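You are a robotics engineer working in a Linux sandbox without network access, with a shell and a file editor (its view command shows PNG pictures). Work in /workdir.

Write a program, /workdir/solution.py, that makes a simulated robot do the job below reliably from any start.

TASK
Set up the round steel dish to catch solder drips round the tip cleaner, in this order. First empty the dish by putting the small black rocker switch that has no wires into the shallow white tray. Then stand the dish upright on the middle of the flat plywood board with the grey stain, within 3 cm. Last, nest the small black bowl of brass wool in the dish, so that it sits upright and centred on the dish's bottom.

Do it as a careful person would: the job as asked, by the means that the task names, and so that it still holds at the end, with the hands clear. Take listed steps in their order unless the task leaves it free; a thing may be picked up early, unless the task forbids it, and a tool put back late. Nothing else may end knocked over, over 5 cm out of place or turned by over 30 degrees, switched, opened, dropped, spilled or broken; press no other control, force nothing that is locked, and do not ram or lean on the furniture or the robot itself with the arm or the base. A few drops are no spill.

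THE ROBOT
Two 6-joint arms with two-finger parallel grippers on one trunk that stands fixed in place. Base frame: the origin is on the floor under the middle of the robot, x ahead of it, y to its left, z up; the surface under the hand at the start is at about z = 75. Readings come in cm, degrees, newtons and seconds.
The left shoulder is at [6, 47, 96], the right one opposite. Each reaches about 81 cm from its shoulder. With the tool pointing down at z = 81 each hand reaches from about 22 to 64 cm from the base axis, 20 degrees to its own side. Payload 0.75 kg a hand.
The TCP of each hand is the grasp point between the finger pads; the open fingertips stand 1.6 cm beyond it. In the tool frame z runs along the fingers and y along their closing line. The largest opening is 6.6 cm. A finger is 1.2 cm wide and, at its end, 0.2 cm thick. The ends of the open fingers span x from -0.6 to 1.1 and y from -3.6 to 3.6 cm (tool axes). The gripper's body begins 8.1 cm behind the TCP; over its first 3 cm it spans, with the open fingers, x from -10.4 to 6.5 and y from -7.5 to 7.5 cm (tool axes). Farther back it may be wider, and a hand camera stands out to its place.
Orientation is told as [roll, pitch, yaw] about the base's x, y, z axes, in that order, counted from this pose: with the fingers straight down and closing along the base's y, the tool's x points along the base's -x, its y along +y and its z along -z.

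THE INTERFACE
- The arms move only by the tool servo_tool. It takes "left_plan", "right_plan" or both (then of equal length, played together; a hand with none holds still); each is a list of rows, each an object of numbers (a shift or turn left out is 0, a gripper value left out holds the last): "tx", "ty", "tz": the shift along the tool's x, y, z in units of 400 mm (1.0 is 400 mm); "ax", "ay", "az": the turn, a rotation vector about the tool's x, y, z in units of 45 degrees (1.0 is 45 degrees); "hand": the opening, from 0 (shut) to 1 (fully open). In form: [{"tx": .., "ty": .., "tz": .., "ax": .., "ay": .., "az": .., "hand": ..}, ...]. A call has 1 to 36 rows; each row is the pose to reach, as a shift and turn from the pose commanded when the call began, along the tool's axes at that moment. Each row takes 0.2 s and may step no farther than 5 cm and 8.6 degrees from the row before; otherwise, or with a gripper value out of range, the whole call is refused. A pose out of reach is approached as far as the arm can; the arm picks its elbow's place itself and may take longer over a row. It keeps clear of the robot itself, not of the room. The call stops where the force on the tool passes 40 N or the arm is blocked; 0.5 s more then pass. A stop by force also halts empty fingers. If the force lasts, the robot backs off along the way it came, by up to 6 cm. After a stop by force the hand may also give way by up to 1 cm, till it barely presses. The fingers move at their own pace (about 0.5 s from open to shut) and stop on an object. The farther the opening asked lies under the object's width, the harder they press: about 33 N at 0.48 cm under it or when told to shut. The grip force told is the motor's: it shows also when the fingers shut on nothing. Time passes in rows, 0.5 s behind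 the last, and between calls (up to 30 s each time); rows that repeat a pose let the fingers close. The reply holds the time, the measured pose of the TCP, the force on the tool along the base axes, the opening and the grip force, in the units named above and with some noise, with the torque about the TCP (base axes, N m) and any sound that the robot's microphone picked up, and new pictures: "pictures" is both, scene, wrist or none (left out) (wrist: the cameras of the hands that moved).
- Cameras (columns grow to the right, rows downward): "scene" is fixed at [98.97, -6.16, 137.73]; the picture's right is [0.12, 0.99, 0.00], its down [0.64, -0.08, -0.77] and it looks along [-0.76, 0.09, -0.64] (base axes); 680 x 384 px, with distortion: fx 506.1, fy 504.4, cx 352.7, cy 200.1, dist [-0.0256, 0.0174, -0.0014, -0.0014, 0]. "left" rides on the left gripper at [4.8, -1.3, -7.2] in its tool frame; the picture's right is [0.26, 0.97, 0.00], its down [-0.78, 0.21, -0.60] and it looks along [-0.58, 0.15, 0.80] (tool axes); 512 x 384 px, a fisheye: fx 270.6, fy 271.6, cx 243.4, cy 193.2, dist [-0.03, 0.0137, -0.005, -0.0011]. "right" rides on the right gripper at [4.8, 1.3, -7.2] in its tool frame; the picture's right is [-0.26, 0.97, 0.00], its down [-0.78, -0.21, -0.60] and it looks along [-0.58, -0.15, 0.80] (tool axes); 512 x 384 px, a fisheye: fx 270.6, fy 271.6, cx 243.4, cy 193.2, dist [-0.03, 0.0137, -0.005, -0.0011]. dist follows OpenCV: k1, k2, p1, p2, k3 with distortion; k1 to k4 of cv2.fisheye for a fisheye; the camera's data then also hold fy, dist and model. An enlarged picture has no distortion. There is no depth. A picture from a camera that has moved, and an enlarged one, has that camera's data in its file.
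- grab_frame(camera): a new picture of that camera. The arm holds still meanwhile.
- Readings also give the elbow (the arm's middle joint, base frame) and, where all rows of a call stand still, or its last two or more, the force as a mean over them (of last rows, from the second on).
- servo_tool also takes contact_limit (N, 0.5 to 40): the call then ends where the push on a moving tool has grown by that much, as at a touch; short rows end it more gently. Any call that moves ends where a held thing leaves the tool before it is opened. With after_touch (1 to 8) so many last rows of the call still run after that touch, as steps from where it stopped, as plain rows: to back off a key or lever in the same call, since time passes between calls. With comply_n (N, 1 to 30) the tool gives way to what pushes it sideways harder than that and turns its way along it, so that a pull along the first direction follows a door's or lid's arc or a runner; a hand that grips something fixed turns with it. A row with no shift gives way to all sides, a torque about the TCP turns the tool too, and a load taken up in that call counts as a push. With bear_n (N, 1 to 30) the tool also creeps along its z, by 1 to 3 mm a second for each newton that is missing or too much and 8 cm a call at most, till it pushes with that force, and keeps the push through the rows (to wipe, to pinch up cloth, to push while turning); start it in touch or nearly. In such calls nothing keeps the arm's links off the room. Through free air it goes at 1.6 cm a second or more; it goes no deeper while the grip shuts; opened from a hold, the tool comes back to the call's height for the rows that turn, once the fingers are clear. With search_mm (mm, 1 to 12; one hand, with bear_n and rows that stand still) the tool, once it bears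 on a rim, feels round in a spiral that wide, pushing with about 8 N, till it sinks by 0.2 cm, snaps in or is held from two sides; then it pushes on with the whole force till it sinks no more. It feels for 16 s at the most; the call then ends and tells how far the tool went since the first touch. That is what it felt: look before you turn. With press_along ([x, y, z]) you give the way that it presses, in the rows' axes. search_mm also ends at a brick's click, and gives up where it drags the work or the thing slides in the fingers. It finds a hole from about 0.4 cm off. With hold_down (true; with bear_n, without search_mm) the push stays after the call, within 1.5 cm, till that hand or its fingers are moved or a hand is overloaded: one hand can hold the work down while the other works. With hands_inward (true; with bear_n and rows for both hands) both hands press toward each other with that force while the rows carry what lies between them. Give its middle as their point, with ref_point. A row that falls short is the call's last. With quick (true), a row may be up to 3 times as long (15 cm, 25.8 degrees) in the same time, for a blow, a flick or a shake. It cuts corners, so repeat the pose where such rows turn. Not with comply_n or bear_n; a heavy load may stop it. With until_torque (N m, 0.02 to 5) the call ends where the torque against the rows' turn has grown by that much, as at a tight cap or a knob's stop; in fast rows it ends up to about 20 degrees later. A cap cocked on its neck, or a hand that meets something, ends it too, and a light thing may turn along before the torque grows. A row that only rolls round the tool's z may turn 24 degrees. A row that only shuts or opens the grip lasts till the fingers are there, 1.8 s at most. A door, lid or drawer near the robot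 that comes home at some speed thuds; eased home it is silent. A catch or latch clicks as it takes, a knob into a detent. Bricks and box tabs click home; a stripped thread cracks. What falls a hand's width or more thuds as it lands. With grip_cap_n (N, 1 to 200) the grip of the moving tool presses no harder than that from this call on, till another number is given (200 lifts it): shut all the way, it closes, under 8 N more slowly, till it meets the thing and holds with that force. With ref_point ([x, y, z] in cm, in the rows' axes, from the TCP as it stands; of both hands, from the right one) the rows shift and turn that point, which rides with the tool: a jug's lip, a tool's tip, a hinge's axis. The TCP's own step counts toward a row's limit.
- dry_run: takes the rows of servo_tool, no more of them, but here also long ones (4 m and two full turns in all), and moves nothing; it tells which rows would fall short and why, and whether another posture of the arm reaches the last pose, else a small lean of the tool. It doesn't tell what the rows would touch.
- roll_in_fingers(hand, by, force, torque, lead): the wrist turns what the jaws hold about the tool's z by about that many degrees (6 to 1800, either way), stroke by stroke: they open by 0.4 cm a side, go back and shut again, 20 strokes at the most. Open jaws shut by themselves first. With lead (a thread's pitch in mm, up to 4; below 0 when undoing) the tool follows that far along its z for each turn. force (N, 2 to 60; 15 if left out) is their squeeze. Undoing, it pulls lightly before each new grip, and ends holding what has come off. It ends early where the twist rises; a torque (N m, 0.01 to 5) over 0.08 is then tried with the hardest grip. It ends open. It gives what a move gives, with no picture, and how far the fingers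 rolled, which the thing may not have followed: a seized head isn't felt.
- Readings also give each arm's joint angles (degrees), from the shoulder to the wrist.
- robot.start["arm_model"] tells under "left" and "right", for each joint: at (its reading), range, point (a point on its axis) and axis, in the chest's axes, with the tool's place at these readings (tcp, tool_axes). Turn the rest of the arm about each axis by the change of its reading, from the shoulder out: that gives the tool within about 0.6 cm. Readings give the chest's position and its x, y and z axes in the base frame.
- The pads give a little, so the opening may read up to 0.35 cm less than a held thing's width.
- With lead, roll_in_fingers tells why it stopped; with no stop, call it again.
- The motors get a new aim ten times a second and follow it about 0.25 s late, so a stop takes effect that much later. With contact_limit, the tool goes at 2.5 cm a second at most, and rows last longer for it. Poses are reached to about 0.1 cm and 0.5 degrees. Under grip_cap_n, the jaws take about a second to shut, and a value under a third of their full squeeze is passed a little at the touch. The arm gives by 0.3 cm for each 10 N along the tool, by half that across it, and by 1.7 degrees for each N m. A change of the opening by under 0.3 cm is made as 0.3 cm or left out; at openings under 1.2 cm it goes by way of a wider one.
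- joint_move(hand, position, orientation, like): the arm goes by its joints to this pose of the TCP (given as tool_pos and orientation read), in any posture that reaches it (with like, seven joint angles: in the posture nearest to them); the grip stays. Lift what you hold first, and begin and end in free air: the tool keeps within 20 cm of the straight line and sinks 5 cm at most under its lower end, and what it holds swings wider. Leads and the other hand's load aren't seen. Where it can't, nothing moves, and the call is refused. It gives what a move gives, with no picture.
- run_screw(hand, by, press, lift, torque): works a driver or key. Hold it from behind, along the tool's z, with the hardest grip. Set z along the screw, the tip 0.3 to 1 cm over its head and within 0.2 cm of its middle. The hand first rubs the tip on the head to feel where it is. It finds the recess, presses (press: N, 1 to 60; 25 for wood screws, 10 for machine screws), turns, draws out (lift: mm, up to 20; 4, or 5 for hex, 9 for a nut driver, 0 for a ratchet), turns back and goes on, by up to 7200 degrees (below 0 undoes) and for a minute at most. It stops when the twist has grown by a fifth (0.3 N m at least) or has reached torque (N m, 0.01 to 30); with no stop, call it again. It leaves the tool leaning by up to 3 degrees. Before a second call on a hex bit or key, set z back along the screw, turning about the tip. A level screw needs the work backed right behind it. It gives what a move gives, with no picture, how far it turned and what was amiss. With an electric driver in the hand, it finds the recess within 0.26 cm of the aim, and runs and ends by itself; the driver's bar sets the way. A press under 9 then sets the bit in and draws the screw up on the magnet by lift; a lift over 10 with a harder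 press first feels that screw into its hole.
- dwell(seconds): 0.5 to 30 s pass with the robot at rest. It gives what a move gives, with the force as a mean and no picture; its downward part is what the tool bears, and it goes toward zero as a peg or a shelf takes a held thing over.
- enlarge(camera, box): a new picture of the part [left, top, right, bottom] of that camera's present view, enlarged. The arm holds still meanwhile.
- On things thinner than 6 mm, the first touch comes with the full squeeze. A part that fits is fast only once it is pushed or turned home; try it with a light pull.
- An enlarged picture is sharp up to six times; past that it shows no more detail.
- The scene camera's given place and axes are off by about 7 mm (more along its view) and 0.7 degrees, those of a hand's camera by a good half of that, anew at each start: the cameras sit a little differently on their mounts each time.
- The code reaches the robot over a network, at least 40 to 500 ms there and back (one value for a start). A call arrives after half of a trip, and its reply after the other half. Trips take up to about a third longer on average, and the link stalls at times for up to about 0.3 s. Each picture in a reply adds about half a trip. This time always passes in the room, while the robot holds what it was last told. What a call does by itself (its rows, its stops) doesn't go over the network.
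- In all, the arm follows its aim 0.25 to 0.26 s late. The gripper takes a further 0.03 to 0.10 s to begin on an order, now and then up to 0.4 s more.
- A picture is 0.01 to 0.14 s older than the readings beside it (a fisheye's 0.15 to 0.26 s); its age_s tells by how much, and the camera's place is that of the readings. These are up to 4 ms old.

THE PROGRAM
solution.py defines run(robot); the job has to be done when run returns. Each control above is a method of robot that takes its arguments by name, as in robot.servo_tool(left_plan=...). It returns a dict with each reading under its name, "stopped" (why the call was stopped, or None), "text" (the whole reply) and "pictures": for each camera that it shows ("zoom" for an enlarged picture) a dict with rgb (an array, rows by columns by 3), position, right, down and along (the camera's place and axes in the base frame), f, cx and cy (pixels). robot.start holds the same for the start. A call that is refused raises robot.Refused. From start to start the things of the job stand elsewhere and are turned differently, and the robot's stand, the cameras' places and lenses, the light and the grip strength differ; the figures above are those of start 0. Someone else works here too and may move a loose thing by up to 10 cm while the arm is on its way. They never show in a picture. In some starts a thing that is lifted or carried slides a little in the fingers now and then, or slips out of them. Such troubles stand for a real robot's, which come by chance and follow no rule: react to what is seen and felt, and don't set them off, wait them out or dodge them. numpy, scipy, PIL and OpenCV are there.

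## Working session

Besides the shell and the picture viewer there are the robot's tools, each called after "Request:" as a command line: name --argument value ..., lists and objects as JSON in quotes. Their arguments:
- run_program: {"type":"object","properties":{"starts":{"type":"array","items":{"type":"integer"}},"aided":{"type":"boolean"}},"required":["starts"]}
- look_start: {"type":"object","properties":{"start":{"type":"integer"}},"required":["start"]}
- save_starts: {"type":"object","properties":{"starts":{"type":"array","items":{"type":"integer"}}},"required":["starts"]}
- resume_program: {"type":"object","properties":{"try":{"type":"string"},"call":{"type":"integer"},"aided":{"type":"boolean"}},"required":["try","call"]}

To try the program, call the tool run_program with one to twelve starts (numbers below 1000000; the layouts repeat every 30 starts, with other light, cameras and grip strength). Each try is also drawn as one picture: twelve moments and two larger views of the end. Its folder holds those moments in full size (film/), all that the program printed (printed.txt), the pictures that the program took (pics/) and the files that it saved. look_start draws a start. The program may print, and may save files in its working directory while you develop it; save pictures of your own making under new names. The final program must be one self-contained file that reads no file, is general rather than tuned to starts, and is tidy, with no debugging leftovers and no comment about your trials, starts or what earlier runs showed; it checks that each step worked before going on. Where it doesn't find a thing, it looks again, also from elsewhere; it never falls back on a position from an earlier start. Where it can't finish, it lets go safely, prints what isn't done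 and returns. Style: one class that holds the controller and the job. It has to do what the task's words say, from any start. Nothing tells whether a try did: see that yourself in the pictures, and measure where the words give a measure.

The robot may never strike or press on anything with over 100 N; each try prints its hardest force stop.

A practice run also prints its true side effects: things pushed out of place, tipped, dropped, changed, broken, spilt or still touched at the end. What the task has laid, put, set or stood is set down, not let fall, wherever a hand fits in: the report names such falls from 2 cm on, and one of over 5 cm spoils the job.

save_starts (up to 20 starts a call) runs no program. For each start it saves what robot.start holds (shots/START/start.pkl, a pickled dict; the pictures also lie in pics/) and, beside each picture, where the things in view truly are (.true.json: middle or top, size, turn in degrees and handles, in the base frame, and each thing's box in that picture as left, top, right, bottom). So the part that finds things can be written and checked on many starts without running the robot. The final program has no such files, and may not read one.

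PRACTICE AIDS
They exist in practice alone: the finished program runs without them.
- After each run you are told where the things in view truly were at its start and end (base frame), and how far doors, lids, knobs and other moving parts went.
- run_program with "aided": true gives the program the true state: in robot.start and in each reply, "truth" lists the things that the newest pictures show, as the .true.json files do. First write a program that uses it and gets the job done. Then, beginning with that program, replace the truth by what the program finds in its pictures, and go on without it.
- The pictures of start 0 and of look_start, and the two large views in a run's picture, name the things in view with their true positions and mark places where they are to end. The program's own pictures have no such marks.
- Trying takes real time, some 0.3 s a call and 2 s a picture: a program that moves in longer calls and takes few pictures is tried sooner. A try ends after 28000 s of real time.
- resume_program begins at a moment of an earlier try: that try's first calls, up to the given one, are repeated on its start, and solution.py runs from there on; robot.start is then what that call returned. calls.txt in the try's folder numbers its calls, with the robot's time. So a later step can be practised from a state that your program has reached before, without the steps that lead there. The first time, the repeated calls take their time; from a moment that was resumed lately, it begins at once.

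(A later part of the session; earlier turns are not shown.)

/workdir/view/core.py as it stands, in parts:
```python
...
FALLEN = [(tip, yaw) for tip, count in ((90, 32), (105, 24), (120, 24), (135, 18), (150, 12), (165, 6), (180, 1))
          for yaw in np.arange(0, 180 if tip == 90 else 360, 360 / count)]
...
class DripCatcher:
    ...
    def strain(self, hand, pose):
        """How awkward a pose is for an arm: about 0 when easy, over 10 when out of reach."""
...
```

```bash
cd /workdir && rm blind && cat > tools/odd.sh <<'E'
#!/bin/sh
for d in /workdir/runs/$1_*; do echo "== ${d##*/}"; grep "PLAN\|FALLEN\|truth\|!!\|trim False\|carry False\|touch False\|see .* False" $d/dev.txt | sed 's/strain.*//; s/  */ /g' | cut -c1-${2:-90} | tr '\n' ';'; echo; done
E
sh tools/odd.sh 034
```

```text
== 034_start30
 [33|14] PLAN switch left q 0 lean 16 ; ## truth switch [34.4, 21.7, 78.8] -> [34.1, 21.4, 76.5] tilt 0; [71|26] PLAN dish left q 0 lean 12 ; ## truth dish [30.9, -11.0, 80.0] -> [30.7, -11.3, 78.8] tilt 0; [124|41] FALLEN True [ 53.51 -13.39 75.11] tilt 0 [ 0. -0.] off [0.01 0.41 0.11] true til; [124|41] PLAN bowl right q 0 lean 8 ; ## truth bowl [53.5, -13.8, 76.4] -> [52.9, -6.0, 76.4] tilt 0; [141|48] FALLEN True [52.8 -5.6 75.13] tilt 0 [ 0. -0.] off [-0.1 0.4 0.13] true tilt 0 2; [141|48] PLAN bowl right q 0 lean 20 ; ## truth bowl [30.7, -11.2, 83.4] -> [31.0, -11.3, 78.6] tilt 0; [194|66] FALLEN True [ 30.92 -11.07 77.27] tilt 0 [ 0. -0.] off [-0.08 0.23 0.07] true ti;
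== 034_start40
 [33|14] PLAN switch left q 0 lean 12 ; ## truth switch [30.0, 27.1, 79.3] -> [29.6, 27.1, 76.5] tilt 0; [68|26] PLAN dish left q 0 lean 12 ; ## truth dish [33.1, -5.5, 79.8] -> [32.7, -6.0, 78.8] tilt 0; [111|41] FALLEN True [49.1 -2.77 75.18] tilt 0 [ 0. -0.] off [0.4 0.33 0.18] true tilt 0 ; [111|41] PLAN bowl right q 0 lean 16 ; ## truth dish [32.7, -6.0, 78.8] -> [32.6, -6.3, 78.8] tilt 0; ## truth bowl [32.9, -6.1, 83.3] -> [32.6, -6.2, 78.6] tilt 0; [158|59] FALLEN True [33.04 -5.98 77.3 ] tilt 0 [ 0. -0.] off [0.44 0.22 0.1 ] true tilt ;
== 034_start48
 [33|14] PLAN switch left q 0 lean 20 ; ## truth switch [29.4, 15.3, 79.0] -> [29.3, 15.3, 76.5] tilt 0; [71|26] PLAN dish left q 0 lean 12 ; ## truth dish [35.5, -9.7, 80.1] -> [35.1, -9.8, 78.8] tilt 0; [115|41] FALLEN True [ 55.72 -15.72 75.2 ] tilt 0 [-0. -0.] off [0.32 0.48 0.2 ] true til; [115|41] PLAN bowl right q 0 lean 8 ; ## truth bowl [35.4, -9.8, 83.7] -> [35.1, -10.0, 78.6] tilt 0; [167|59] FALLEN True [35.41 -9.66 77.28] tilt 0 [-0. -0.] off [0.31 0.34 0.08] true tilt ;
```

Request:
run_program --starts '[40,41,43,45,46,47,49,60,61,62,63,64]' --aided true

```text
start 40: the program ran to its end; ended at 301 s after 158 calls; force stops 0; side effects: none; picture: runs/035_start40/film.png
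truly, at the start (base frame, cm): spare rocker switch middle [53.0, 10.0, 76.5], turned -90.0 degrees; sleeve tray top [29.8, 27.3, 75.4], turned 91.0 degrees; steel dish middle [53.0, 10.0, 77.0], turned -90.0 degrees; plywood offcut middle [32.7, -5.8, 75.9], turned -73.0 degrees; brass wool tip cleaner middle [48.7, -3.1, 76.4], turned 168.0 degrees; sleeve tray middle [29.8, 27.3, 75.8], turned 91.0 degrees; spare switch rocker middle [53.0, 10.0, 77.6], turned to -8.0 degrees (shut -8.0, open 8.0); wooden stick middle [31.0, 41.0, 75.2], turned -76.0 degrees; tape measure middle [66.0, 13.0, 78.3], turned -80.0 degrees; pliers handle middle [36.8, 54.0, 75.5], turned to 41.0 degrees (shut 0.0, open 44.0)
truly, at the end (base frame, cm): spare rocker switch middle [29.8, 27.5, 76.5], turned -126.0 degrees; sleeve tray top [29.8, 27.3, 75.4], turned 91.0 degrees; steel dish middle [32.5, -6.5, 78.8], turned -113.0 degrees; plywood offcut middle [32.7, -5.8, 75.9], turned -73.0 degrees; brass wool tip cleaner middle [32.6, -6.3, 78.6], turned -172.0 degrees; spare switch rocker middle [29.8, 27.5, 77.6], turned to -8.0 degrees (shut -8.0, open 8.0); sleeve tray middle [29.8, 27.3, 75.8], turned 91.0 degrees; wooden stick middle [31.0, 41.0, 75.2], turned -76.0 degrees; pliers handle middle [36.8, 54.0, 75.5], turned to 41.0 degrees (shut 0.0, open 44.0); hinged desk lid middle [45.0, -48.0, 72.9], turned to -0.0 degrees (shut 0.0, open 80.0); flat-nose pliers middle [37.4, 60.1, 75.6], turned -90.0 degrees; soldering iron rest middle [55.0, 47.9, 77.7], turned -86.0 degrees
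truly, parts that move: spare switch rocker turns from -8 (shut) to 8 (open) degrees: -8 at the start, -8 to -8 on the way, -8 at the end; pliers handle turns from 0 (shut) to 44 (open) degrees: 41 at the start, 41 to 41 on the way, 41 at the end; wired switch rocker turns from -8 (shut) to 8 (open) degrees: -8 at the start, -8 to -8 on the way, -8 at the end; hinged desk lid turns from 0 (shut) to 80 (open) degrees: -0 at the start, -0 to -0 on the way, -0 at the end
   !! [109] stopped stopped in row 9 (right hand): the held thing left the tool; the commanded pose is now the measured one
switch to tray: done
dish to board: done
bowl to dish: done
TRUE dish-board 0.73 bowl-dish 0.22 switch-tray 0.20 tilts [0, 0, 0] calls 158 pics 58

start 41: the program ran to its end; ended at 248 s after 154 calls; force stops 0; side effects: none; picture: runs/035_start41/film.png
truly, at the start (base frame, cm): spare rocker switch middle [53.0, 0.0, 76.5], turned -90.0 degrees; sleeve tray top [38.0, 16.1, 75.4], turned 66.0 degrees; steel dish middle [53.0, 0.0, 77.0], turned -90.0 degrees; plywood offcut middle [32.8, -11.2, 75.9], turned 93.0 degrees; brass wool tip cleaner middle [47.9, -23.2, 76.4], turned -74.0 degrees; sleeve tray middle [38.0, 16.1, 75.8], turned 66.0 degrees; spare switch rocker middle [53.0, 0.0, 77.6], turned to -8.0 degrees (shut -8.0, open 8.0); wooden stick middle [31.0, 31.0, 75.2], turned -76.0 degrees; tape measure middle [66.0, 3.0, 78.3], turned -80.0 degrees; pliers handle middle [36.8, 44.0, 75.5], turned to 41.0 degrees (shut 0.0, open 44.0); soldering iron rest middle [55.0, 37.9, 77.7], turned -86.0 degrees; wax tin middle [66.0, -8.0, 76.0], turned -90.0 degrees; light bar middle [65.5, 29.5, 75.5], turned -90.0 degrees
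truly, at the end (base frame, cm): spare rocker switch middle [38.5, 16.3, 76.5], turned -174.0 degrees; sleeve tray top [38.0, 16.3, 75.4], turned 66.0 degrees; steel dish middle [33.1, -11.4, 78.8], turned -123.0 degrees; plywood offcut middle [32.8, -11.2, 75.9], turned 93.0 degrees; brass wool tip cleaner middle [33.2, -11.3, 78.6], turned -58.0 degrees; wooden stick middle [31.0, 31.0, 75.2], turned -76.0 degrees; spare switch rocker middle [38.5, 16.3, 77.6], turned to -8.0 degrees (shut -8.0, open 8.0); pliers handle middle [36.8, 44.0, 75.5], turned to 41.0 degrees (shut 0.0, open 44.0); sleeve tray middle [38.0, 16.3, 75.8], turned 66.0 degrees; flat-nose pliers middle [37.4, 50.1, 75.6], turned -90.0 degrees; wired switch rocker middle [24.2, 57.1, 76.5], turned to -8.0 degrees (shut -8.0, open 8.0); wired rocker switch middle [24.8, 57.8, 75.9], turned -36.0 degrees; soldering iron rest middle [55.0, 37.9, 77.7], turned -86.0 degrees; switch wire middle [28.5, 60.6, 75.5]; threaded heat-shrink sleeve middle [30.9, 61.0, 75.7], turned -147.0 degrees; lamp return wire middle [28.4, 61.1, 75.4]
truly, parts that move: spare switch rocker turns from -8 (shut) to 8 (open) degrees: -8 at the start, -8 to -8 on the way, -8 at the end; pliers handle turns from 0 (shut) to 44 (open) degrees: 41 at the start, 41 to 41 on the way, 41 at the end; wired switch rocker turns from -8 (shut) to 8 (open) degrees: -8 at the start, -8 to -8 on the way, -8 at the end; hinged desk lid turns from 0 (shut) to 80 (open) degrees: -0 at the start, -0 to -0 on the way, -0 at the end; lid stay tube turns from -5 (shut) to 60 (open) degrees: -0.1 at the start, -0.1 to -0.1 on the way, -0.1 at the end
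switch to tray: done
dish to board: done
bowl to dish: done
TRUE dish-board 0.36 bowl-dish 0.14 switch-tray 0.50 tilts [0, 0, 0] calls 154 pics 47

start 43: the program ran to its end; ended at 258 s after 156 calls; force stops 0; side effects: none; picture: runs/035_start43/film.png
truly, at the start (base frame, cm): spare rocker switch middle [58.0, 5.0, 76.5], turned -90.0 degrees; sleeve tray top [40.6, 18.3, 75.4], turned 3.0 degrees; steel dish middle [58.0, 5.0, 77.0], turned -90.0 degrees; plywood offcut middle [38.8, -6.9, 75.9], turned -176.0 degrees; brass wool tip cleaner middle [60.1, -9.8, 76.4], turned -156.0 degrees; sleeve tray middle [40.6, 18.3, 75.8], turned 3.0 degrees; spare switch rocker middle [58.0, 5.0, 77.6], turned to -8.0 degrees (shut -8.0, open 8.0); wooden stick middle [36.0, 36.0, 75.2], turned -76.0 degrees; sponge middle [71.0, -14.0, 76.6]
truly, at the end (base frame, cm): spare rocker switch middle [40.7, 18.2, 76.5], turned 174.0 degrees; sleeve tray top [40.6, 18.3, 75.4], turned 3.0 degrees; steel dish middle [38.9, -7.2, 78.8], turned -126.0 degrees; plywood offcut middle [38.8, -6.9, 75.9], turned -176.0 degrees; brass wool tip cleaner middle [39.0, -7.0, 78.6], turned -158.0 degrees; wooden stick middle [36.0, 36.0, 75.2], turned -76.0 degrees; spare switch rocker middle [40.7, 18.2, 77.6], turned to -8.0 degrees (shut -8.0, open 8.0); sleeve tray middle [40.6, 18.3, 75.8], turned 3.0 degrees; pliers handle middle [41.8, 49.0, 75.5], turned to 41.0 degrees (shut 0.0, open 44.0); flat-nose pliers middle [42.4, 55.1, 75.6], turned -90.0 degrees; wired rocker switch middle [29.8, 62.8, 75.9], turned -36.0 degrees; hinged desk lid middle [50.0, -53.0, 72.9], turned to -0.0 degrees (shut 0.0, open 80.0); switch wire middle [33.5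, 65.6, 75.5]
truly, parts that move: spare switch rocker turns from -8 (shut) to 8 (open) degrees: -8 at the start, -8 to -8 on the way, -8 at the end; pliers handle turns from 0 (shut) to 44 (open) degrees: 41 at the start, 41 to 41 on the way, 41 at the end; wired switch rocker turns from -8 (shut) to 8 (open) degrees: -8 at the start, -8 to -8 on the way, -8 at the end; hinged desk lid turns from 0 (shut) to 80 (open) degrees: -0 at the start, -0 to -0 on the way, -0 at the end; lid stay tube turns from -5 (shut) to 60 (open) degrees: -0.1 at the start, -0.1 to -0.1 on the way, -0.1 at the end
switch to tray: done
dish to board: done
bowl to dish: done
TRUE dish-board 0.32 bowl-dish 0.22 switch-tray 0.14 tilts [0, 0, 0] calls 156 pics 53

start 45: the program ran to its end; ended at 250 s after 151 calls; force stops 0; side effects: none; picture: runs/035_start45/film.png
truly, at the start (base frame, cm): spare rocker switch middle [58.0, 10.0, 76.5], turned -90.0 degrees; sleeve tray top [43.3, 20.4, 75.4], turned 98.0 degrees; steel dish middle [58.0, 10.0, 77.0], turned -90.0 degrees; plywood offcut middle [38.3, -3.8, 75.9], turned -6.0 degrees; brass wool tip cleaner middle [58.9, -11.4, 76.4], turned 167.0 degrees; sleeve tray middle [43.3, 20.4, 75.8], turned 98.0 degrees; spare switch rocker middle [58.0, 10.0, 77.6], turned to -8.0 degrees (shut -8.0, open 8.0); wooden stick middle [36.0, 41.0, 75.2], turned -76.0 degrees; tape measure middle [71.0, 13.0, 78.3], turned -80.0 degrees; pliers handle middle [41.8, 54.0, 75.5], turned to 41.0 degrees (shut 0.0, open 44.0); soldering iron rest middle [60.0, 47.9, 77.7], turned -86.0 degrees; sponge middle [71.0, -9.0, 76.6]; light bar middle [70.5, 39.5, 75.5], turned -90.0 degrees; wax tin middle [71.0,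 2.0, 76.0], turned -90.0 degrees
truly, at the end (base frame, cm): spare rocker switch middle [42.1, 19.6, 76.5], turned -103.0 degrees; sleeve tray top [42.9, 19.5, 75.4], turned 98.0 degrees; steel dish middle [38.4, -4.0, 78.8], turned -154.0 degrees; plywood offcut middle [38.3, -3.8, 75.9], turned -6.0 degrees; brass wool tip cleaner middle [38.4, -3.7, 78.6], turned 178.0 degrees; wooden stick middle [36.0, 41.0, 75.2], turned -76.0 degrees; spare switch rocker middle [42.1, 19.6, 77.6], turned to -8.0 degrees (shut -8.0, open 8.0); sleeve tray middle [42.9, 19.5, 75.8], turned 98.0 degrees; pliers handle middle [41.8, 54.0, 75.5], turned to 41.0 degrees (shut 0.0, open 44.0); hinged desk lid middle [50.0, -48.0, 72.9], turned to -0.0 degrees (shut 0.0, open 80.0); flat-nose pliers middle [42.4, 60.1, 75.6], turned -90.0 degrees
truly, parts that move: spare switch rocker turns from -8 (shut) to 8 (open) degrees: -8 at the start, -8 to -8 on the way, -8 at the end; pliers handle turns from 0 (shut) to 44 (open) degrees: 41 at the start, 41 to 41 on the way, 41 at the end; wired switch rocker turns from -8 (shut) to 8 (open) degrees: -8 at the start, -8 to -8 on the way, -8 at the end; hinged desk lid turns from 0 (shut) to 80 (open) degrees: -0 at the start, -0 to -0 on the way, -0 at the end; lid stay tube turns from -5 (shut) to 60 (open) degrees: -0.1 at the start, -0.1 to -0.1 on the way, -0.1 at the end
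switch to tray: done
dish to board: done
bowl to dish: done
TRUE dish-board 0.22 bowl-dish 0.30 switch-tray 0.81 tilts [0, 0, 0] calls 151 pics 54

start 46: the program ran to its end; ended at 237 s after 129 calls; force stops 0; side effects: none; picture: runs/035_start46/film.png
truly, at the start (base frame, cm): spare rocker switch middle [53.0, 10.0, 76.5], turned -90.0 degrees; sleeve tray top [37.2, 23.8, 75.4], turned 131.0 degrees; steel dish middle [53.0, 10.0, 77.0], turned -90.0 degrees; plywood offcut middle [32.9, 6.7, 75.9], turned 174.0 degrees; brass wool tip cleaner middle [52.2, -9.2, 76.4], turned 13.0 degrees; sleeve tray middle [37.2, 23.8, 75.8], turned 131.0 degrees; spare switch rocker middle [53.0, 10.0, 77.6], turned to -8.0 degrees (shut -8.0, open 8.0); wooden stick middle [31.0, 41.0, 75.2], turned -76.0 degrees; tape measure middle [66.0, 13.0, 78.3], turned -80.0 degrees; sponge middle [66.0, -9.0, 76.6]; wax tin middle [66.0, 2.0, 76.0], turned -90.0 degrees; soldering iron rest middle [55.0, 47.9, 77.7], turned -86.0 degrees; pliers handle middle [36.8, 54.0, 75.5], turned to 41.0 degrees (shut 0.0, open 44.0); light bar middle [65.5, 39.5, 75.5], turned -90.0 degrees
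truly, at the end (base frame, cm): spare rocker switch middle [36.8, 23.9, 76.5], turned -92.0 degrees; sleeve tray top [37.2, 23.8, 75.4], turned 131.0 degrees; steel dish middle [33.0, 6.4, 78.8], turned -169.0 degrees; plywood offcut middle [32.9, 6.7, 75.9], turned 174.0 degrees; brass wool tip cleaner middle [33.2, 6.7, 78.6], turned 31.0 degrees; spare switch rocker middle [36.8, 23.9, 77.6], turned to -8.0 degrees (shut -8.0, open 8.0); wooden stick middle [31.0, 41.0, 75.2], turned -76.0 degrees; sleeve tray middle [37.2, 23.8, 75.8], turned 131.0 degrees; pliers handle middle [36.8, 54.0, 75.5], turned to 41.0 degrees (shut 0.0, open 44.0); hinged desk lid middle [45.0, -48.0, 72.9], turned to -0.0 degrees (shut 0.0, open 80.0); flat-nose pliers middle [37.4, 60.1, 75.6], turned -90.0 degrees; soldering iron rest middle [55.0, 47.9, 77.7], turned -86.0 degrees
truly, parts that move: spare switch rocker turns from -8 (shut) to 8 (open) degrees: -8 at the start, -8 to -8 on the way, -8 at the end; pliers handle turns from 0 (shut) to 44 (open) degrees: 41 at the start, 41 to 41 on the way, 41 at the end; hinged desk lid turns from 0 (shut) to 80 (open) degrees: -0 at the start, -0 to -0 on the way, -0 at the end; wired switch rocker turns from -8 (shut) to 8 (open) degrees: -8 at the start, -8 to -8 on the way, -8 at the end; lid stay tube turns from -5 (shut) to 60 (open) degrees: -0.1 at the start, -0.1 to -0.1 on the way, -0.1 at the end
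switch to tray: done
dish to board: done
bowl to dish: done
TRUE dish-board 0.32 bowl-dish 0.36 switch-tray 0.41 tilts [0, 0, 0] calls 129 pics 49

start 47: the program ran to its end; ended at 255 s after 134 calls; force stops 0; side effects: none; picture: runs/035_start47/film.png
truly, at the start (base frame, cm): spare rocker switch middle [53.0, 10.0, 76.5], turned -90.0 degrees; sleeve tray top [40.8, 20.7, 75.4], turned 94.0 degrees; steel dish middle [53.0, 10.0, 77.0], turned -90.0 degrees; plywood offcut middle [35.1, -9.8, 75.9], turned -175.0 degrees; brass wool tip cleaner middle [52.4, -7.3, 76.4], turned -101.0 degrees; sleeve tray middle [40.8, 20.7, 75.8], turned 94.0 degrees; spare switch rocker middle [53.0, 10.0, 77.6], turned to -8.0 degrees (shut -8.0, open 8.0); wooden stick middle [31.0, 41.0, 75.2], turned -76.0 degrees; tape measure middle [66.0, 13.0, 78.3], turned -80.0 degrees; soldering iron rest middle [55.0, 47.9, 77.7], turned -86.0 degrees; pliers handle middle [36.8, 54.0, 75.5], turned to 41.0 degrees (shut 0.0, open 44.0); wax tin middle [66.0, 2.0, 76.0], turned -90.0 degrees; light bar middle [65.5, 39.5, 75.5], turned -90.0 degrees
truly, at the end (base frame, cm): spare rocker switch middle [40.5, 20.8, 76.5], turned -91.0 degrees; sleeve tray top [40.8, 20.7, 75.4], turned 94.0 degrees; steel dish middle [34.9, -9.5, 78.8], turned -105.0 degrees; plywood offcut middle [35.1, -9.8, 75.9], turned -175.0 degrees; brass wool tip cleaner middle [35.1, -9.2, 78.6], turned -95.0 degrees; wooden stick middle [31.0, 41.0, 75.2], turned -76.0 degrees; spare switch rocker middle [40.5, 20.8, 77.6], turned to -8.0 degrees (shut -8.0, open 8.0); sleeve tray middle [40.8, 20.7, 75.8], turned 94.0 degrees; pliers handle middle [36.8, 54.0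, 75.5], turned to 41.0 degrees (shut 0.0, open 44.0); flat-nose pliers middle [37.4, 60.1, 75.6], turned -90.0 degrees; soldering iron rest middle [55.0, 47.9, 77.7], turned -86.0 degrees; wired rocker switch middle [24.8, 67.8, 75.9], turned -36.0 degrees
truly, parts that move: spare switch rocker turns from -8 (shut) to 8 (open) degrees: -8 at the start, -8 to -8 on the way, -8 at the end; pliers handle turns from 0 (shut) to 44 (open) degrees: 41 at the start, 41 to 41 on the way, 41 at the end; hinged desk lid turns from 0 (shut) to 80 (open) degrees: -0 at the start, -0 to -0 on the way, -0 at the end
switch to tray: done
dish to board: done
bowl to dish: done
TRUE dish-board 0.36 bowl-dish 0.36 switch-tray 0.32 tilts [0, 0, 0] calls 134 pics 47

start 49: the program ran to its end; ended at 256 s after 167 calls; force stops 0; side effects: none; picture: runs/035_start49/film.png
truly, at the start (base frame, cm): spare rocker switch middle [53.0, -5.0, 76.5], turned -90.0 degrees; sleeve tray top [41.1, 14.1, 75.4], turned -9.0 degrees; steel dish middle [53.0, -5.0, 77.0], turned -90.0 degrees; plywood offcut middle [32.6, -11.5, 75.9], turned -109.0 degrees; brass wool tip cleaner middle [53.9, -20.3, 76.4], turned 154.0 degrees; sleeve tray middle [41.1, 14.1, 75.8], turned -9.0 degrees; spare switch rocker middle [53.0, -5.0, 77.6], turned to -8.0 degrees (shut -8.0, open 8.0); wooden stick middle [31.0, 26.0, 75.2], turned -76.0 degrees; tape measure middle [66.0, -2.0, 78.3], turned -80.0 degrees; pliers handle middle [36.8, 39.0, 75.5], turned to 41.0 degrees (shut 0.0, open 44.0); soldering iron rest middle [55.0, 32.9, 77.7], turned -86.0 degrees; wax tin middle [66.0, -13.0, 76.0], turned -90.0 degrees; sponge middle [66.0, -24.0, 76.6]; light bar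 middle [65.5, 24.5, 75.5], turned -90.0 degrees
truly, at the end (base frame, cm): spare rocker switch middle [40.7, 14.5, 76.5], turned -78.0 degrees; sleeve tray top [41.1, 14.1, 75.4], turned -9.0 degrees; steel dish middle [32.4, -11.9, 78.8], turned -162.0 degrees; plywood offcut middle [32.6, -11.5, 75.9], turned -109.0 degrees; brass wool tip cleaner middle [32.4, -11.8, 78.6], turned 175.0 degrees; wooden stick middle [31.0, 26.0, 75.2], turned -76.0 degrees; pliers handle middle [36.8, 39.0, 75.5], turned to 41.0 degrees (shut 0.0, open 44.0); flat-nose pliers middle [37.4, 45.1, 75.6], turned -90.0 degrees; spare switch rocker middle [40.7, 14.5, 77.6], turned to -8.0 degrees (shut -8.0, open 8.0); wired switch rocker middle [24.2, 52.1, 76.5], turned to -8.0 degrees (shut -8.0, open 8.0); sleeve tray middle [41.1, 14.1, 75.8], turned -9.0 degrees; wired rocker switch middle [24.8, 52.8, 75.9], turned -36.0 degrees; switch wire middle [28.5, 55.6, 75.5]; lamp return wire middle [28.4, 56.1, 75.4]; threaded heat-shrink sleeve middle [30.9, 56.0, 75.7], turned -147.0 degrees; soldering iron rest middle [55.0, 32.9, 77.7], turned -86.0 degrees
truly, parts that move: spare switch rocker turns from -8 (shut) to 8 (open) degrees: -8 at the start, -8 to -8 on the way, -8 at the end; pliers handle turns from 0 (shut) to 44 (open) degrees: 41 at the start, 41 to 41 on the way, 41 at the end; wired switch rocker turns from -8 (shut) to 8 (open) degrees: -8 at the start, -8 to -8 on the way, -8 at the end
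   !! [157] ["right hand out of reach, approached as far as the arm can: row 1 (row 1: the arm can't take that pose from this posture; short by 0.0 cm and 3.0 degrees)"]
switch to tray: done
dish to board: done
bowl to dish: done
TRUE dish-board 0.45 bowl-dish 0.10 switch-tray 0.57 tilts [0, 0, 0] calls 167 pics 56

start 60: the program ran to its end; ended at 272 s after 144 calls; force stops 0; side effects: none; picture: runs/035_start60/film.png
truly, at the start (base frame, cm): spare rocker switch middle [53.0, 5.0, 76.5], turned -90.0 degrees; sleeve tray top [34.6, 21.7, 75.4], turned -86.0 degrees; steel dish middle [53.0, 5.0, 77.0], turned -90.0 degrees; plywood offcut middle [30.8, -11.1, 75.9], turned -89.0 degrees; brass wool tip cleaner middle [53.5, -13.8, 76.4], turned -64.0 degrees; sleeve tray middle [34.6, 21.7, 75.8], turned -86.0 degrees; spare switch rocker middle [53.0, 5.0, 77.6], turned to -8.0 degrees (shut -8.0, open 8.0); sponge middle [66.0, -14.0, 76.6]; wooden stick middle [31.0, 36.0, 75.2], turned -76.0 degrees; wax tin middle [66.0, -3.0, 76.0], turned -90.0 degrees; tape measure middle [66.0, 8.0, 78.3], turned -80.0 degrees; hinged desk lid middle [45.0, -53.0, 72.9], turned to -0.0 degrees (shut 0.0, open 80.0)
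truly, at the end (base frame, cm): spare rocker switch middle [34.2, 21.8, 76.5], turned -115.0 degrees; sleeve tray top [34.6, 21.8, 75.4], turned -86.0 degrees; steel dish middle [30.7, -11.1, 78.8], turned -123.0 degrees; plywood offcut middle [30.8, -11.1, 75.9], turned -89.0 degrees; brass wool tip cleaner middle [30.8, -11.1, 78.6], turned -55.0 degrees; spare switch rocker middle [34.3, 21.8, 77.6], turned to -8.0 degrees (shut -8.0, open 8.0); wooden stick middle [31.0, 36.0, 75.2], turned -76.0 degrees; sleeve tray middle [34.6, 21.8, 75.8], turned -86.0 degrees; pliers handle middle [36.8, 49.0, 75.5], turned to 41.0 degrees (shut 0.0, open 44.0); flat-nose pliers middle [37.4, 55.1, 75.6], turned -90.0 degrees; soldering iron rest middle [55.0, 42.9, 77.7], turned -86.0 degrees; wired switch rocker middle [24.2, 62.1, 76.5], turned to -8.0 degrees (shut -8.0, open 8.0); hinged desk lid middle [45.0, -53.0, 72.9], turned to -0.0 degrees (shut 0.0, open 80.0); wired rocker switch middle [24.8, 62.8, 75.9], turned -36.0 degrees; switch wire middle [28.5, 65.6, 75.5]; threaded heat-shrink sleeve middle [30.9, 66.0, 75.7], turned -147.0 degrees
truly, parts that move: spare switch rocker turns from -8 (shut) to 8 (open) degrees: -8 at the start, -8 to -8 on the way, -8 at the end; hinged desk lid turns from 0 (shut) to 80 (open) degrees: -0 at the start, -0 to -0 on the way, -0 at the end; pliers handle turns from 0 (shut) to 44 (open) degrees: 41 at the start, 41 to 41 on the way, 41 at the end; wired switch rocker turns from -8 (shut) to 8 (open) degrees: -8 at the start, -8 to -8 on the way, -8 at the end
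switch to tray: done
dish to board: done
bowl to dish: done
TRUE dish-board 0.10 bowl-dish 0.10 switch-tray 0.40 tilts [0, 0, 0] calls 144 pics 47

start 61: the program ran to its end; ended at 296 s after 151 calls; force stops 0; side effects: none; picture: runs/035_start61/film.png
truly, at the start (base frame, cm): spare rocker switch middle [53.0, 10.0, 76.5], turned -90.0 degrees; sleeve tray top [36.1, 26.7, 75.4], turned -158.0 degrees; steel dish middle [53.0, 10.0, 77.0], turned -90.0 degrees; plywood offcut middle [38.0, -1.0, 75.9], turned -90.0 degrees; brass wool tip cleaner middle [54.9, -8.7, 76.4], turned -85.0 degrees; sleeve tray middle [36.1, 26.7, 75.8], turned -158.0 degrees; spare switch rocker middle [53.0, 10.0, 77.6], turned to -8.0 degrees (shut -8.0, open 8.0); wooden stick middle [31.0, 41.0, 75.2], turned -76.0 degrees; sponge middle [66.0, -9.0, 76.6]; tape measure middle [66.0, 13.0, 78.3], turned -80.0 degrees; wax tin middle [66.0, 2.0, 76.0], turned -90.0 degrees; soldering iron rest middle [55.0, 48.0, 77.7], turned -86.0 degrees; pliers handle middle [36.8, 54.0, 75.5], turned to 41.0 degrees (shut 0.0, open 44.0); light bar middle [65.5, 39.5, 75.5], turned -90.0 degrees
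truly, at the end (base frame, cm): spare rocker switch middle [35.9, 26.8, 76.5], turned -89.0 degrees; sleeve tray top [36.1, 26.7, 75.4], turned -158.0 degrees; steel dish middle [37.9, -1.4, 78.8], turned -114.0 degrees; plywood offcut middle [38.0, -1.0, 75.9], turned -90.0 degrees; brass wool tip cleaner middle [38.0, -1.2, 78.6], turned -57.0 degrees; spare switch rocker middle [36.0, 26.8, 77.6], turned to -8.0 degrees (shut -8.0, open 8.0); sleeve tray middle [36.1, 26.7, 75.8], turned -158.0 degrees; wooden stick middle [31.0, 41.0, 75.2], turned -76.0 degrees; pliers handle middle [36.8, 54.0, 75.5], turned to 41.0 degrees (shut 0.0, open 44.0); hinged desk lid middle [45.0, -48.0, 72.9], turned to -0.0 degrees (shut 0.0, open 80.0); flat-nose pliers middle [37.4, 60.1, 75.6], turned -90.0 degrees
truly, parts that move: spare switch rocker turns from -8 (shut) to 8 (open) degrees: -8 at the start, -8 to -8 on the way, -8 at the end; pliers handle turns from 0 (shut) to 44 (open) degrees: 41 at the start, 41 to 41 on the way, 41 at the end; wired switch rocker turns from -8 (shut) to 8 (open) degrees: -8 at the start, -8 to -8 on the way, -8 at the end; hinged desk lid turns from 0 (shut) to 80 (open) degrees: -0 at the start, -0 to -0 on the way, -0 at the end; lid stay tube turns from -5 (shut) to 60 (open) degrees: -0.1 at the start, -0.1 to -0.1 on the way, -0.1 at the end
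switch to tray: done
dish to board: done
bowl to dish: done
TRUE dish-board 0.41 bowl-dish 0.22 switch-tray 0.22 tilts [0, 0, 0] calls 151 pics 54

start 62: the program ran to its end; ended at 661 s after 333 calls; force stops 0; side effects: none; picture: runs/035_start62/film.png
truly, at the start (base frame, cm): spare rocker switch middle [53.0, 10.0, 76.5], turned -90.0 degrees; sleeve tray top [36.0, 22.1, 75.4], turned 108.0 degrees; steel dish middle [53.0, 10.0, 77.0], turned -90.0 degrees; plywood offcut middle [33.2, -4.5, 75.9], turned 120.0 degrees; brass wool tip cleaner middle [51.9, -7.1, 76.4], turned -174.0 degrees; sleeve tray middle [36.0, 22.1, 75.8], turned 108.0 degrees; wooden stick middle [31.0, 41.0, 75.2], turned -76.0 degrees; spare switch rocker middle [53.0, 10.0, 77.6], turned to -8.0 degrees (shut -8.0, open 8.0)
truly, at the end (base frame, cm): spare rocker switch middle [35.7, 22.3, 76.5], turned -90.0 degrees; sleeve tray top [36.0, 22.1, 75.4], turned 108.0 degrees; steel dish middle [33.3, -4.2, 78.8], turned -121.0 degrees; plywood offcut middle [33.2, -4.5, 75.9], turned 120.0 degrees; brass wool tip cleaner middle [52.1, -7.3, 76.4], turned -175.0 degrees; spare switch rocker middle [35.7, 22.3, 77.6], turned to -8.0 degrees (shut -8.0, open 8.0); wooden stick middle [31.0, 41.0, 75.2], turned -76.0 degrees; sleeve tray middle [36.0, 22.1, 75.8], turned 108.0 degrees; pliers handle middle [36.8, 54.0, 75.5], turned to 41.0 degrees (shut 0.0, open 44.0); hinged desk lid middle [45.0, -48.0, 72.9], turned to -0.0 degrees (shut 0.0, open 80.0); flat-nose pliers middle [37.4, 60.1, 75.6], turned -90.0 degrees; soldering iron rest middle [55.0, 47.9, 77.7], turned -86.0 degrees
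truly, parts that move: spare switch rocker turns from -8 (shut) to 8 (open) degrees: -8 at the start, -8 to -8 on the way, -8 at the end; pliers handle turns from 0 (shut) to 44 (open) degrees: 41 at the start, 41 to 41 on the way, 41 at the end; hinged desk lid turns from 0 (shut) to 80 (open) degrees: -0 at the start, -0 to -0 on the way, -0 at the end; lid stay tube turns from -5 (shut) to 60 (open) degrees: -0.1 at the start, -0.1 to -0.1 on the way, -0.1 at the end; wired switch rocker turns from -8 (shut) to 8 (open) degrees: -8 at the start, -8 to -8 on the way, -8 at the end
Stopped: too many tries
switch to tray: done
dish to board: NOT done
bowl to dish: NOT done
TRUE dish-board 0.32 bowl-dish 19.05 switch-tray 0.36 tilts [0, 0, 0] calls 333 pics 130

start 63: the program ran to its end; ended at 269 s after 148 calls; force stops 0; side effects: none; picture: runs/035_start63/film.png
truly, at the start (base frame, cm): spare rocker switch middle [53.0, 0.0, 76.5], turned -90.0 degrees; sleeve tray top [34.9, 10.5, 75.4], turned -98.0 degrees; steel dish middle [53.0, 0.0, 77.0], turned -90.0 degrees; plywood offcut middle [35.2, -15.1, 75.9], turned -94.0 degrees; brass wool tip cleaner middle [54.3, -13.6, 76.4], turned -38.0 degrees; sleeve tray middle [34.9, 10.5, 75.8], turned -98.0 degrees; spare switch rocker middle [53.0, 0.0, 77.6], turned to -8.0 degrees (shut -8.0, open 8.0); wooden stick middle [31.0, 31.0, 75.2], turned -76.0 degrees; tape measure middle [66.0, 3.0, 78.3], turned -80.0 degrees; pliers handle middle [36.8, 44.0, 75.5], turned to 41.0 degrees (shut 0.0, open 44.0); soldering iron rest middle [55.0, 37.9, 77.7], turned -86.0 degrees; wax tin middle [66.0, -8.0, 76.0], turned -90.0 degrees; light bar middle [65.5, 29.5, 75.5], turned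 -90.0 degrees
truly, at the end (base frame, cm): spare rocker switch middle [34.1, 9.7, 76.5], turned -77.0 degrees; sleeve tray top [34.3, 10.2, 75.4], turned -98.0 degrees; steel dish middle [35.0, -15.5, 78.8], turned -99.0 degrees; plywood offcut middle [35.2, -15.1, 75.9], turned -94.0 degrees; brass wool tip cleaner middle [35.2, -15.5, 78.6], turned -29.0 degrees; wooden stick middle [31.0, 31.0, 75.2], turned -76.0 degrees; pliers handle middle [36.8, 44.0, 75.5], turned to 41.0 degrees (shut 0.0, open 44.0); spare switch rocker middle [34.1, 9.7, 77.6], turned to -8.0 degrees (shut -8.0, open 8.0); sleeve tray middle [34.3, 10.2, 75.8], turned -98.0 degrees; flat-nose pliers middle [37.4, 50.1, 75.6], turned -90.0 degrees; wired rocker switch middle [24.8, 57.8, 75.9], turned -36.0 degrees; soldering iron rest middle [55.0, 37.9, 77.7], turned -86.0 degrees; hinged desk lid middle [45.0, -58.0, 72.9], turned to -0.0 degrees (shut 0.0, open 80.0)
truly, parts that move: spare switch rocker turns from -8 (shut) to 8 (open) degrees: -8 at the start, -8 to -8 on the way, -8 at the end; pliers handle turns from 0 (shut) to 44 (open) degrees: 41 at the start, 41 to 41 on the way, 41 at the end; wired switch rocker turns from -8 (shut) to 8 (open) degrees: -8 at the start, -8 to -8 on the way, -8 at the end; hinged desk lid turns from 0 (shut) to 80 (open) degrees: -0 at the start, -0 to -0 on the way, -0 at the end; lid stay tube turns from -5 (shut) to 60 (open) degrees: -0.1 at the start, -0.1 to -0.1 on the way, -0.1 at the end
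switch to tray: done
dish to board: done
bowl to dish: done
TRUE dish-board 0.45 bowl-dish 0.20 switch-tray 0.54 tilts [0, 0, 0] calls 148 pics 53

start 64: the program ran to its end; ended at 206 s after 128 calls; force stops 0; side effects: none; picture: runs/035_start64/film.png
truly, at the start (base frame, cm): spare rocker switch middle [53.0, 10.0, 76.5], turned -90.0 degrees; sleeve tray top [38.0, 24.8, 75.4], turned -75.0 degrees; steel dish middle [53.0, 10.0, 77.0], turned -90.0 degrees; plywood offcut middle [32.7, -4.1, 75.9], turned -89.0 degrees; brass wool tip cleaner middle [53.7, -2.1, 76.4], turned -58.0 degrees; sleeve tray middle [38.0, 24.8, 75.8], turned -75.0 degrees; spare switch rocker middle [53.0, 10.0, 77.6], turned to -8.0 degrees (shut -8.0, open 8.0); sponge middle [66.0, -9.0, 76.6]; wooden stick middle [31.0, 41.0, 75.2], turned -76.0 degrees; lid stay tube middle [54.4, -19.4, 67.4], turned to -0.1 degrees (shut -5.0, open 60.0); wax tin middle [66.0, 2.0, 76.0], turned -90.0 degrees; tape measure middle [66.0, 13.0, 78.3], turned -80.0 degrees; pliers handle middle [36.8, 54.0, 75.5], turned to 41.0 degrees (shut 0.0, open 44.0); soldering iron rest middle [55.0, 47.9, 77.7], turned -86.0 degrees; hinged desk lid middle [45.0, -48.0, 72.9], turned to -0.0 degrees (shut 0.0, open 80.0); light bar middle [65.5, 39.5, 75.5], turned -90.0 degrees
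truly, at the end (base frame, cm): spare rocker switch middle [37.6, 24.9, 76.5], turned -93.0 degrees; sleeve tray top [38.0, 24.6, 75.4], turned -75.0 degrees; steel dish middle [32.7, -4.4, 78.8], turned -123.0 degrees; plywood offcut middle [32.7, -4.1, 75.9], turned -89.0 degrees; brass wool tip cleaner middle [32.8, -4.2, 78.6], turned -38.0 degrees; spare switch rocker middle [37.6, 24.9, 77.6], turned to -8.0 degrees (shut -8.0, open 8.0); wooden stick middle [31.0, 41.0, 75.2], turned -76.0 degrees; sleeve tray middle [38.0, 24.6, 75.8], turned -75.0 degrees; pliers handle middle [36.8, 54.0, 75.5], turned to 41.0 degrees (shut 0.0, open 44.0); hinged desk lid middle [45.0, -48.0, 72.9], turned to -0.0 degrees (shut 0.0, open 80.0); flat-nose pliers middle [37.4, 60.1, 75.6], turned -90.0 degrees; soldering iron rest middle [55.0, 47.9, 77.7], turned -86.0 degrees
truly, parts that move: spare switch rocker turns from -8 (shut) to 8 (open) degrees: -8 at the start, -8 to -8 on the way, -8 at the end; lid stay tube turns from -5 (shut) to 60 (open) degrees: -0.1 at the start, -0.1 to -0.1 on the way, -0.1 at the end; pliers handle turns from 0 (shut) to 44 (open) degrees: 41 at the start, 41 to 41 on the way, 41 at the end; hinged desk lid turns from 0 (shut) to 80 (open) degrees: -0 at the start, -0 to -0 on the way, -0 at the end; wired switch rocker turns from -8 (shut) to 8 (open) degrees: -8 at the start, -8 to -8 on the way, -8 at the end
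switch to tray: done
dish to board: done
bowl to dish: done
TRUE dish-board 0.30 bowl-dish 0.22 switch-tray 0.50 tilts [0, 0, 0] calls 128 pics 47
```

```bash
cd /workdir && sh tools/odd.sh 035 70 | cut -c1-900; grep "scene\|DONE\|PLAN" runs/035_start62/dev.txt | cut -c1-150 | sed -n 1,30p; grep calib runs/035_start62/dev.txt
```

```text
== 035_start40
 [29|12] PLAN switch left q 0 lean 12 ; ## truth switch [29.9, 27.3, 79.1] -> [29.8, 27.5, 76.5] tilt 0; [60|22] PLAN dish left q 0 lean 12 ; ## truth dish [33.0, -5.5, 79.7] -> [32.7, -5.9, 78.8] tilt 0; [93|33] PLAN bowl right q 0 lean 16 ; [111|39] carry False [33.23 -5.57 80.45] err [10.6 1.86 5.39 0.44 -1.; ## truth bowl [48.8, -3.3, 78.3] -> [45.3, -3.3, 76.4] tilt 0; [121|44] FALLEN True [46.02 -3.2 75.62] tilt 0 [-0. 0.] off [0.72 0.1; [121|44] PLAN bowl right q 0 lean 12 ; ## truth dish [32.7, -5.9, 78.8] -> [32.5, -6.5, 78.8] tilt 0; ## truth bowl [32.7, -5.8, 83.6] -> [32.6, -6.3, 78.6] tilt 0;
== 035_start41
 [29|12] PLAN switch left q 0 lean 28 ; ## truth switch [38.6, 16.5, 79.2] -> [38.5, 16.3, 76.5] tilt 0; [64|22] PLAN dish left q 0 lean 16 ; ## truth dish [32.7, -11.0, 80.0] -> [32.8, -11.3, 78.8] tilt 0; [104|33] PLAN bowl right q 0 lean 0 ; ## truth dish [32.8, -11.3, 78.8] -> [33.1, -11.4, 78.8] tilt 0; ## truth bowl [33.2, -11.5, 83.4] -> [33.2, -11.3, 78.6] tilt 0;
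== 035_start43
 [29|12] PLAN switch left q 0 lean 28 ; ## truth switch [40.7, 18.1, 79.4] -> [40.7, 18.2, 76.5] tilt 0; [64|22] PLAN dish left q 0 lean 19 ; ## truth dish [38.8, -6.7, 79.7] -> [38.9, -7.2, 78.8] tilt 0; [104|33] PLAN bowl right q 0 lean 24 ; ## truth bowl [60.1, -9.8, 76.4] -> [55.4, -4.4, 76.4] tilt 0; [120|39] FALLEN True [55.5 -4.68 75.22] tilt 0 [-0. 0.] off [ 0.1 -0.; [120|39] PLAN bowl right q 0 lean 24 ; ## truth bowl [39.1, -7.0, 83.3] -> [39.0, -7.0, 78.6] tilt 0;
== 035_start45
 [29|12] PLAN switch left q 0 lean 20 ; ## truth switch [43.0, 20.1, 79.4] -> [42.1, 19.6, 76.5] tilt 0; ## truth tray [43.3, 20.4, 75.8] -> [42.9, 19.5, 75.8] tilt 0; [61|22] PLAN dish left q 0 lean 12 ; ## truth dish [38.5, -3.8, 79.6] -> [38.4, -4.0, 78.8] tilt 0; [96|33] PLAN bowl right q 0 lean 20 ; ## truth bowl [58.9, -11.4, 76.4] -> [54.1, -7.9, 76.4] tilt 0; [113|40] FALLEN True [53.84 -7.68 74.98] tilt 0 [-0. -0.] off [-0.26 ; [113|40] PLAN bowl right q 0 lean 16 ; ## truth bowl [38.6, -3.9, 83.6] -> [38.4, -3.7, 78.6] tilt 0;
== 035_start46
 [29|12] PLAN switch left q 0 lean 12 ; ## truth switch [36.8, 23.7, 78.8] -> [36.8, 23.9, 76.5] tilt 0; [58|22] PLAN dish left q 0 lean 11 ; ## truth dish [32.9, 6.5, 80.5] -> [32.9, 6.6, 78.8] tilt 0; [96|35] PLAN bowl right q 0 lean 12 ; ## truth bowl [33.2, 6.6, 83.6] -> [33.2, 6.7, 78.6] tilt 0;
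== 035_start47
 [29|12] PLAN switch left q 0 lean 16 ; ## truth switch [40.8, 20.7, 79.3] -> [40.5, 20.8, 76.5] tilt 0; [59|22] PLAN dish left q 0 lean 12 ; ## truth dish [34.9, -9.3, 80.0] -> [35.0, -9.4, 78.8] tilt 0; [91|33] PLAN bowl right q 0 lean 16 ; ## truth bowl [35.3, -9.6, 83.2] -> [35.1, -9.2, 78.6] tilt 0;
== 035_start49
 [29|12] PLAN switch right q 0 lean 20 ; ## truth switch [41.4, 1.5, 78.9] -> [41.2, 1.3, 76.1] tilt 0; [68|22] PLAN switch left q 0 lean 8 ; ## truth switch [40.8, 14.4, 79.0] -> [40.7, 14.5, 76.5] tilt 0; [95|31] PLAN dish right q 0 lean 12 ; ## truth dish [32.7, -10.9, 80.7] -> [32.4, -11.4, 78.8] tilt 0; [131|42] PLAN bowl right q 0 lean 4 ; ## truth dish [32.4, -11.4, 78.8] -> [32.4, -11.9, 78.8] tilt 0; ## truth bowl [32.8, -11.4, 83.5] -> [32.4, -11.8, 78.6] tilt 0;
== 035_start60
 [29|12] PLAN switch left q 0 lean 16 ; ## truth switch [33.9, 21.8, 78.5] -> [34.2, 21.8, 76.5] tilt 0; [64|22] PLAN dish left q 0 lean 12 ; ## truth dish [31.0, -11.0, 80.3] -> [30.7, -11.2, 78.8] tilt 0; [100|33] PLAN bowl right q 0 lean 8 ; ## truth bowl [31.1, -11.3, 83.6] -> [30.8, -11.1, 78.6] tilt 0;
== 035_start61
 [29|12] PLAN switch left q 0 lean 12 ; ## truth switch [35.7, 26.7, 78.8] -> [35.9, 26.8, 76.5] tilt 0; [59|22] PLAN dish left q 0 lean 12 ; ## truth dish [38.1, -0.8, 80.1] -> [37.9, -1.1, 78.8] tilt 0; [99|34] PLAN bowl right q 0 lean 16 ; ## truth bowl [54.9, -8.7, 76.4] -> [56.4, -2.9, 76.4] tilt 0; [105|36] see right bowl False 0.00/1.00 0.41/0.71 0.49/0.71; [114|40] FALLEN True [56.57 -2.97 75. ] tilt 0 [ 0. -0.] off [ 0.17 -; [114|40] PLAN bowl right q 0 lean 28 ; ## truth dish [37.9, -1.1, 78.8] -> [37.9, -1.4, 78.8] tilt 0; ## truth bowl [38.0, -1.3, 83.5] -> [38.0, -1.2, 78.6] tilt 0;
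== 035_start62
 [29|12] PLAN switch left q 0 lean 12 ; [48|15] trim False 6 err [-0.06 0.26 -0.36 0.72 0.49 -0.31] q [37. 55; [55|19] PLAN switch left q 0 lean 12 ; [65|20] trim False 6 err [-0.07 0.25 -0.64 0.66 0.47 -0.16] q [40. 52; [72|24] PLAN switch left q 0 lean 12 ; ## truth switch [35.6, 22.3, 78.9] -> [35.7, 22.3, 76.5] tilt 0; [102|34] PLAN dish left q 0 lean 12 ; ## truth dish [33.1, -4.0, 79.6] -> [33.3, -4.2, 78.8] tilt 0; [131|45] PLAN bowl right q 0 lean 12 ; ## truth bowl [51.7, -7.2, 78.3] -> [52.1, -7.3, 76.4] tilt 0; [162|54] PLAN dish left q 0 lean 9 ; [165|55] see left dish False 0.05/0.57 0.45/0.58 0.53/0.60; [168|57] see left dish False 0.12/0.83 0.39/1.00 0.51/1.00; [171|58] see right dish False 0.16/0.79 0.60/1.00 0.69/0.97; [178|61] see right dish False 0.00/0.33 0.46/1.00 0.51/1.00; [180|62] PLAN dish left q 0 lean 9 ; [182|63] see left dish False 0.02/0.56 0.56/0.57 0.52/0.
== 035_start63
 [29|12] PLAN switch right q 0 lean 28 ; ## truth switch [35.0, 9.6, 79.1] -> [34.1, 9.7, 76.5] tilt 0; ## truth tray [34.9, 10.5, 75.8] -> [34.3, 10.2, 75.8] tilt 0; [61|22] PLAN dish right q 0 lean 16 ; ## truth dish [35.3, -15.3, 79.9] -> [35.2, -15.2, 78.8] tilt 0; [93|33] PLAN bowl right q 0 lean 8 ; ## truth bowl [54.3, -13.6, 76.4] -> [48.0, -9.6, 76.4] tilt 0; [108|39] FALLEN True [47.7 -9.95 75.03] tilt 0 [ 0. -0.] off [-0.3 -0; [108|39] PLAN bowl right q 0 lean 4 ; ## truth dish [35.2, -15.2, 78.8] -> [35.0, -15.5, 78.8] tilt 0; ## truth bowl [35.0, -15.2, 83.5] -> [35.2, -15.5, 78.6] tilt 0;
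== 035_start64
 [29|12] PLAN switch left q 0 lean 12 ; ## truth switch [37.7, 24.5, 79.1] -> [37.6, 24.9, 76.5] tilt 0; [57|22] PLAN dish left q 0 lean 12 ; ## truth dish [33.2, -3.5, 80.2] -> [32.7, -4.4, 78.8] tilt 0; [95|33] PLAN bowl right q 0 lean 24 ; ## truth bowl [32.9, -4.2, 83.4] -> [32.8, -4.2, 78.6] tilt 0;
  [26|10] calib {'left': array([ 0.86,  0.39, -0.89, -2.59,  0.73,  2.79]), 'right': array([-0.27, -0.06, -0.37,  1.62,  0.34,  2.91]), 'scene': array
  [28|11] see scene tray True 1.00/1.00 [35.98 22.28 75.  ] tilt 0  off [-0.02  0.18 -0.  ] true tilt 0
  [29|12] see scene switch True 1.00/1.00 [52.89 10.35 75.4 ] tilt 0  off [-0.11  0.35  0.05] true tilt 0
  [29|12] PLAN switch left q 0 lean 12 strain 0.1 gap 1.13 0.4s
  [51|17] see scene tray None 0.00/0.00
  [55|19] PLAN switch left q 0 lean 12 strain 0.6 gap 1.13 0.2s
  [68|22] see scene tray None 0.13/0.05
  [72|24] PLAN switch left q 0 lean 12 strain 0.2 gap 1.13 0.2s
  [89|30] see scene tray None 0.36/0.14 0.36/0.14 0.36/0.14
  [100|32] DONE switch [-0.12  0.21  0.4 ]
  [101|33] see scene board True 1.00/1.00 [33.32 -4.29 75.  ] tilt 0  off [ 0.12  0.21 -0.  ] true tilt 0
  [102|34] see scene dish True 1.00/1.00 [53.01 10.26 75.03] tilt 0  off [0.01 0.26 0.08] true tilt 0
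  [102|34] PLAN dish left q 0 lean 12 strain 0.1 gap 1.91 0.5s
  [115|40] see scene board True 1.00/1.00 [33.32 -4.29 75.  ] tilt 0  off [ 0.12  0.21 -0.  ] true tilt 0
  [119|42] see scene board True 1.00/0.57 [33.3  -4.28 75.  ] tilt 0  off [ 0.1   0.22 -0.  ] true tilt 0
  [129|43] DONE dish [0.07 0.5  1.99]
  [130|44] see scene dish True 1.00/0.61 [33.61 -4.02 76.99] tilt 0  off [0.31 0.18 0.24] true tilt 0
  [131|45] see scene bowl True 0.90/1.00 [51.96 -6.8  75.  ] tilt 0  off [0.06 0.3  0.  ] true tilt 0
  [131|45] PLAN bowl right q 0 lean 12 strain 0.7 gap 1.50 1.2s
  [148|51] see scene dish True 0.69/0.28 0.69/0.28 0.69/0.28 0.45/0.78 0.65/0.71 [33.65 -3.92 76.99] tilt 0  off [0.35 0.28 0.24] true tilt 0
  [161|53] see scene board True 0.94/0.38 [33.33 -4.33 75.  ] tilt 0  off [0.13 0.17 0.  ] true tilt 0
  [162|54] see scene dish True 0.66/0.69 [24.89  8.97 75.09] tilt 17 [-0.19 -0.23] off [-8.8  12.7  -1.75] true tilt 0
  [162|54] PLAN dish left q 0 lean 9 strain 0.0 gap 2.92 0.7s
  [166|56] see scene board True 0.95/1.00 [33.32 -4.3  75.  ] tilt 0  off [ 0.12  0.2  -0.  ] true tilt 0
  [173|59] see scene dish None 0.62/0.69 0.45/0.78 0.58/0.72 0.45/0.78 0.58/0.72
  [180|62] see scene dish True 0.68/0.69 [24.85  8.93 75.09] tilt 17 [-0.19 -0.23] off [-8.83 12.67 -1.75] true tilt 0
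  [180|62] PLAN dish left q 0 lean 9 strain 0.0 gap 2.92 0.7s
  [183|64] see scene board True 0.95/1.00 [33.32 -4.3  75.  ] tilt 0  off [ 0.12  0.2  -0.  ] true tilt 0
  [190|67] see scene dish None 0.61/0.71 0.44/0.75 0.58/0.74 0.44/0.75 0.58/0.74
  [197|70] see scene dish True 0.68/0.69 [24.85  8.93 75.09] tilt 17 [-0.19 -0.23] off [-8.83 12.67 -1.75] true tilt 0
  [26|10] calib {'left': array([ 0.86,  0.39, -0.89, -2.59,  0.73,  2.79]), 'right': array([-0.27, -0.06, -0.37,  1.62,  0.34,  2.91]), 'scene': array([ 0.82,  0.18,  1.24,  0.36, -0.01,  0.55])} n {'board': 6, 'tray': 4, 'dish': 11, 'bowl': 10} 3.1s
```

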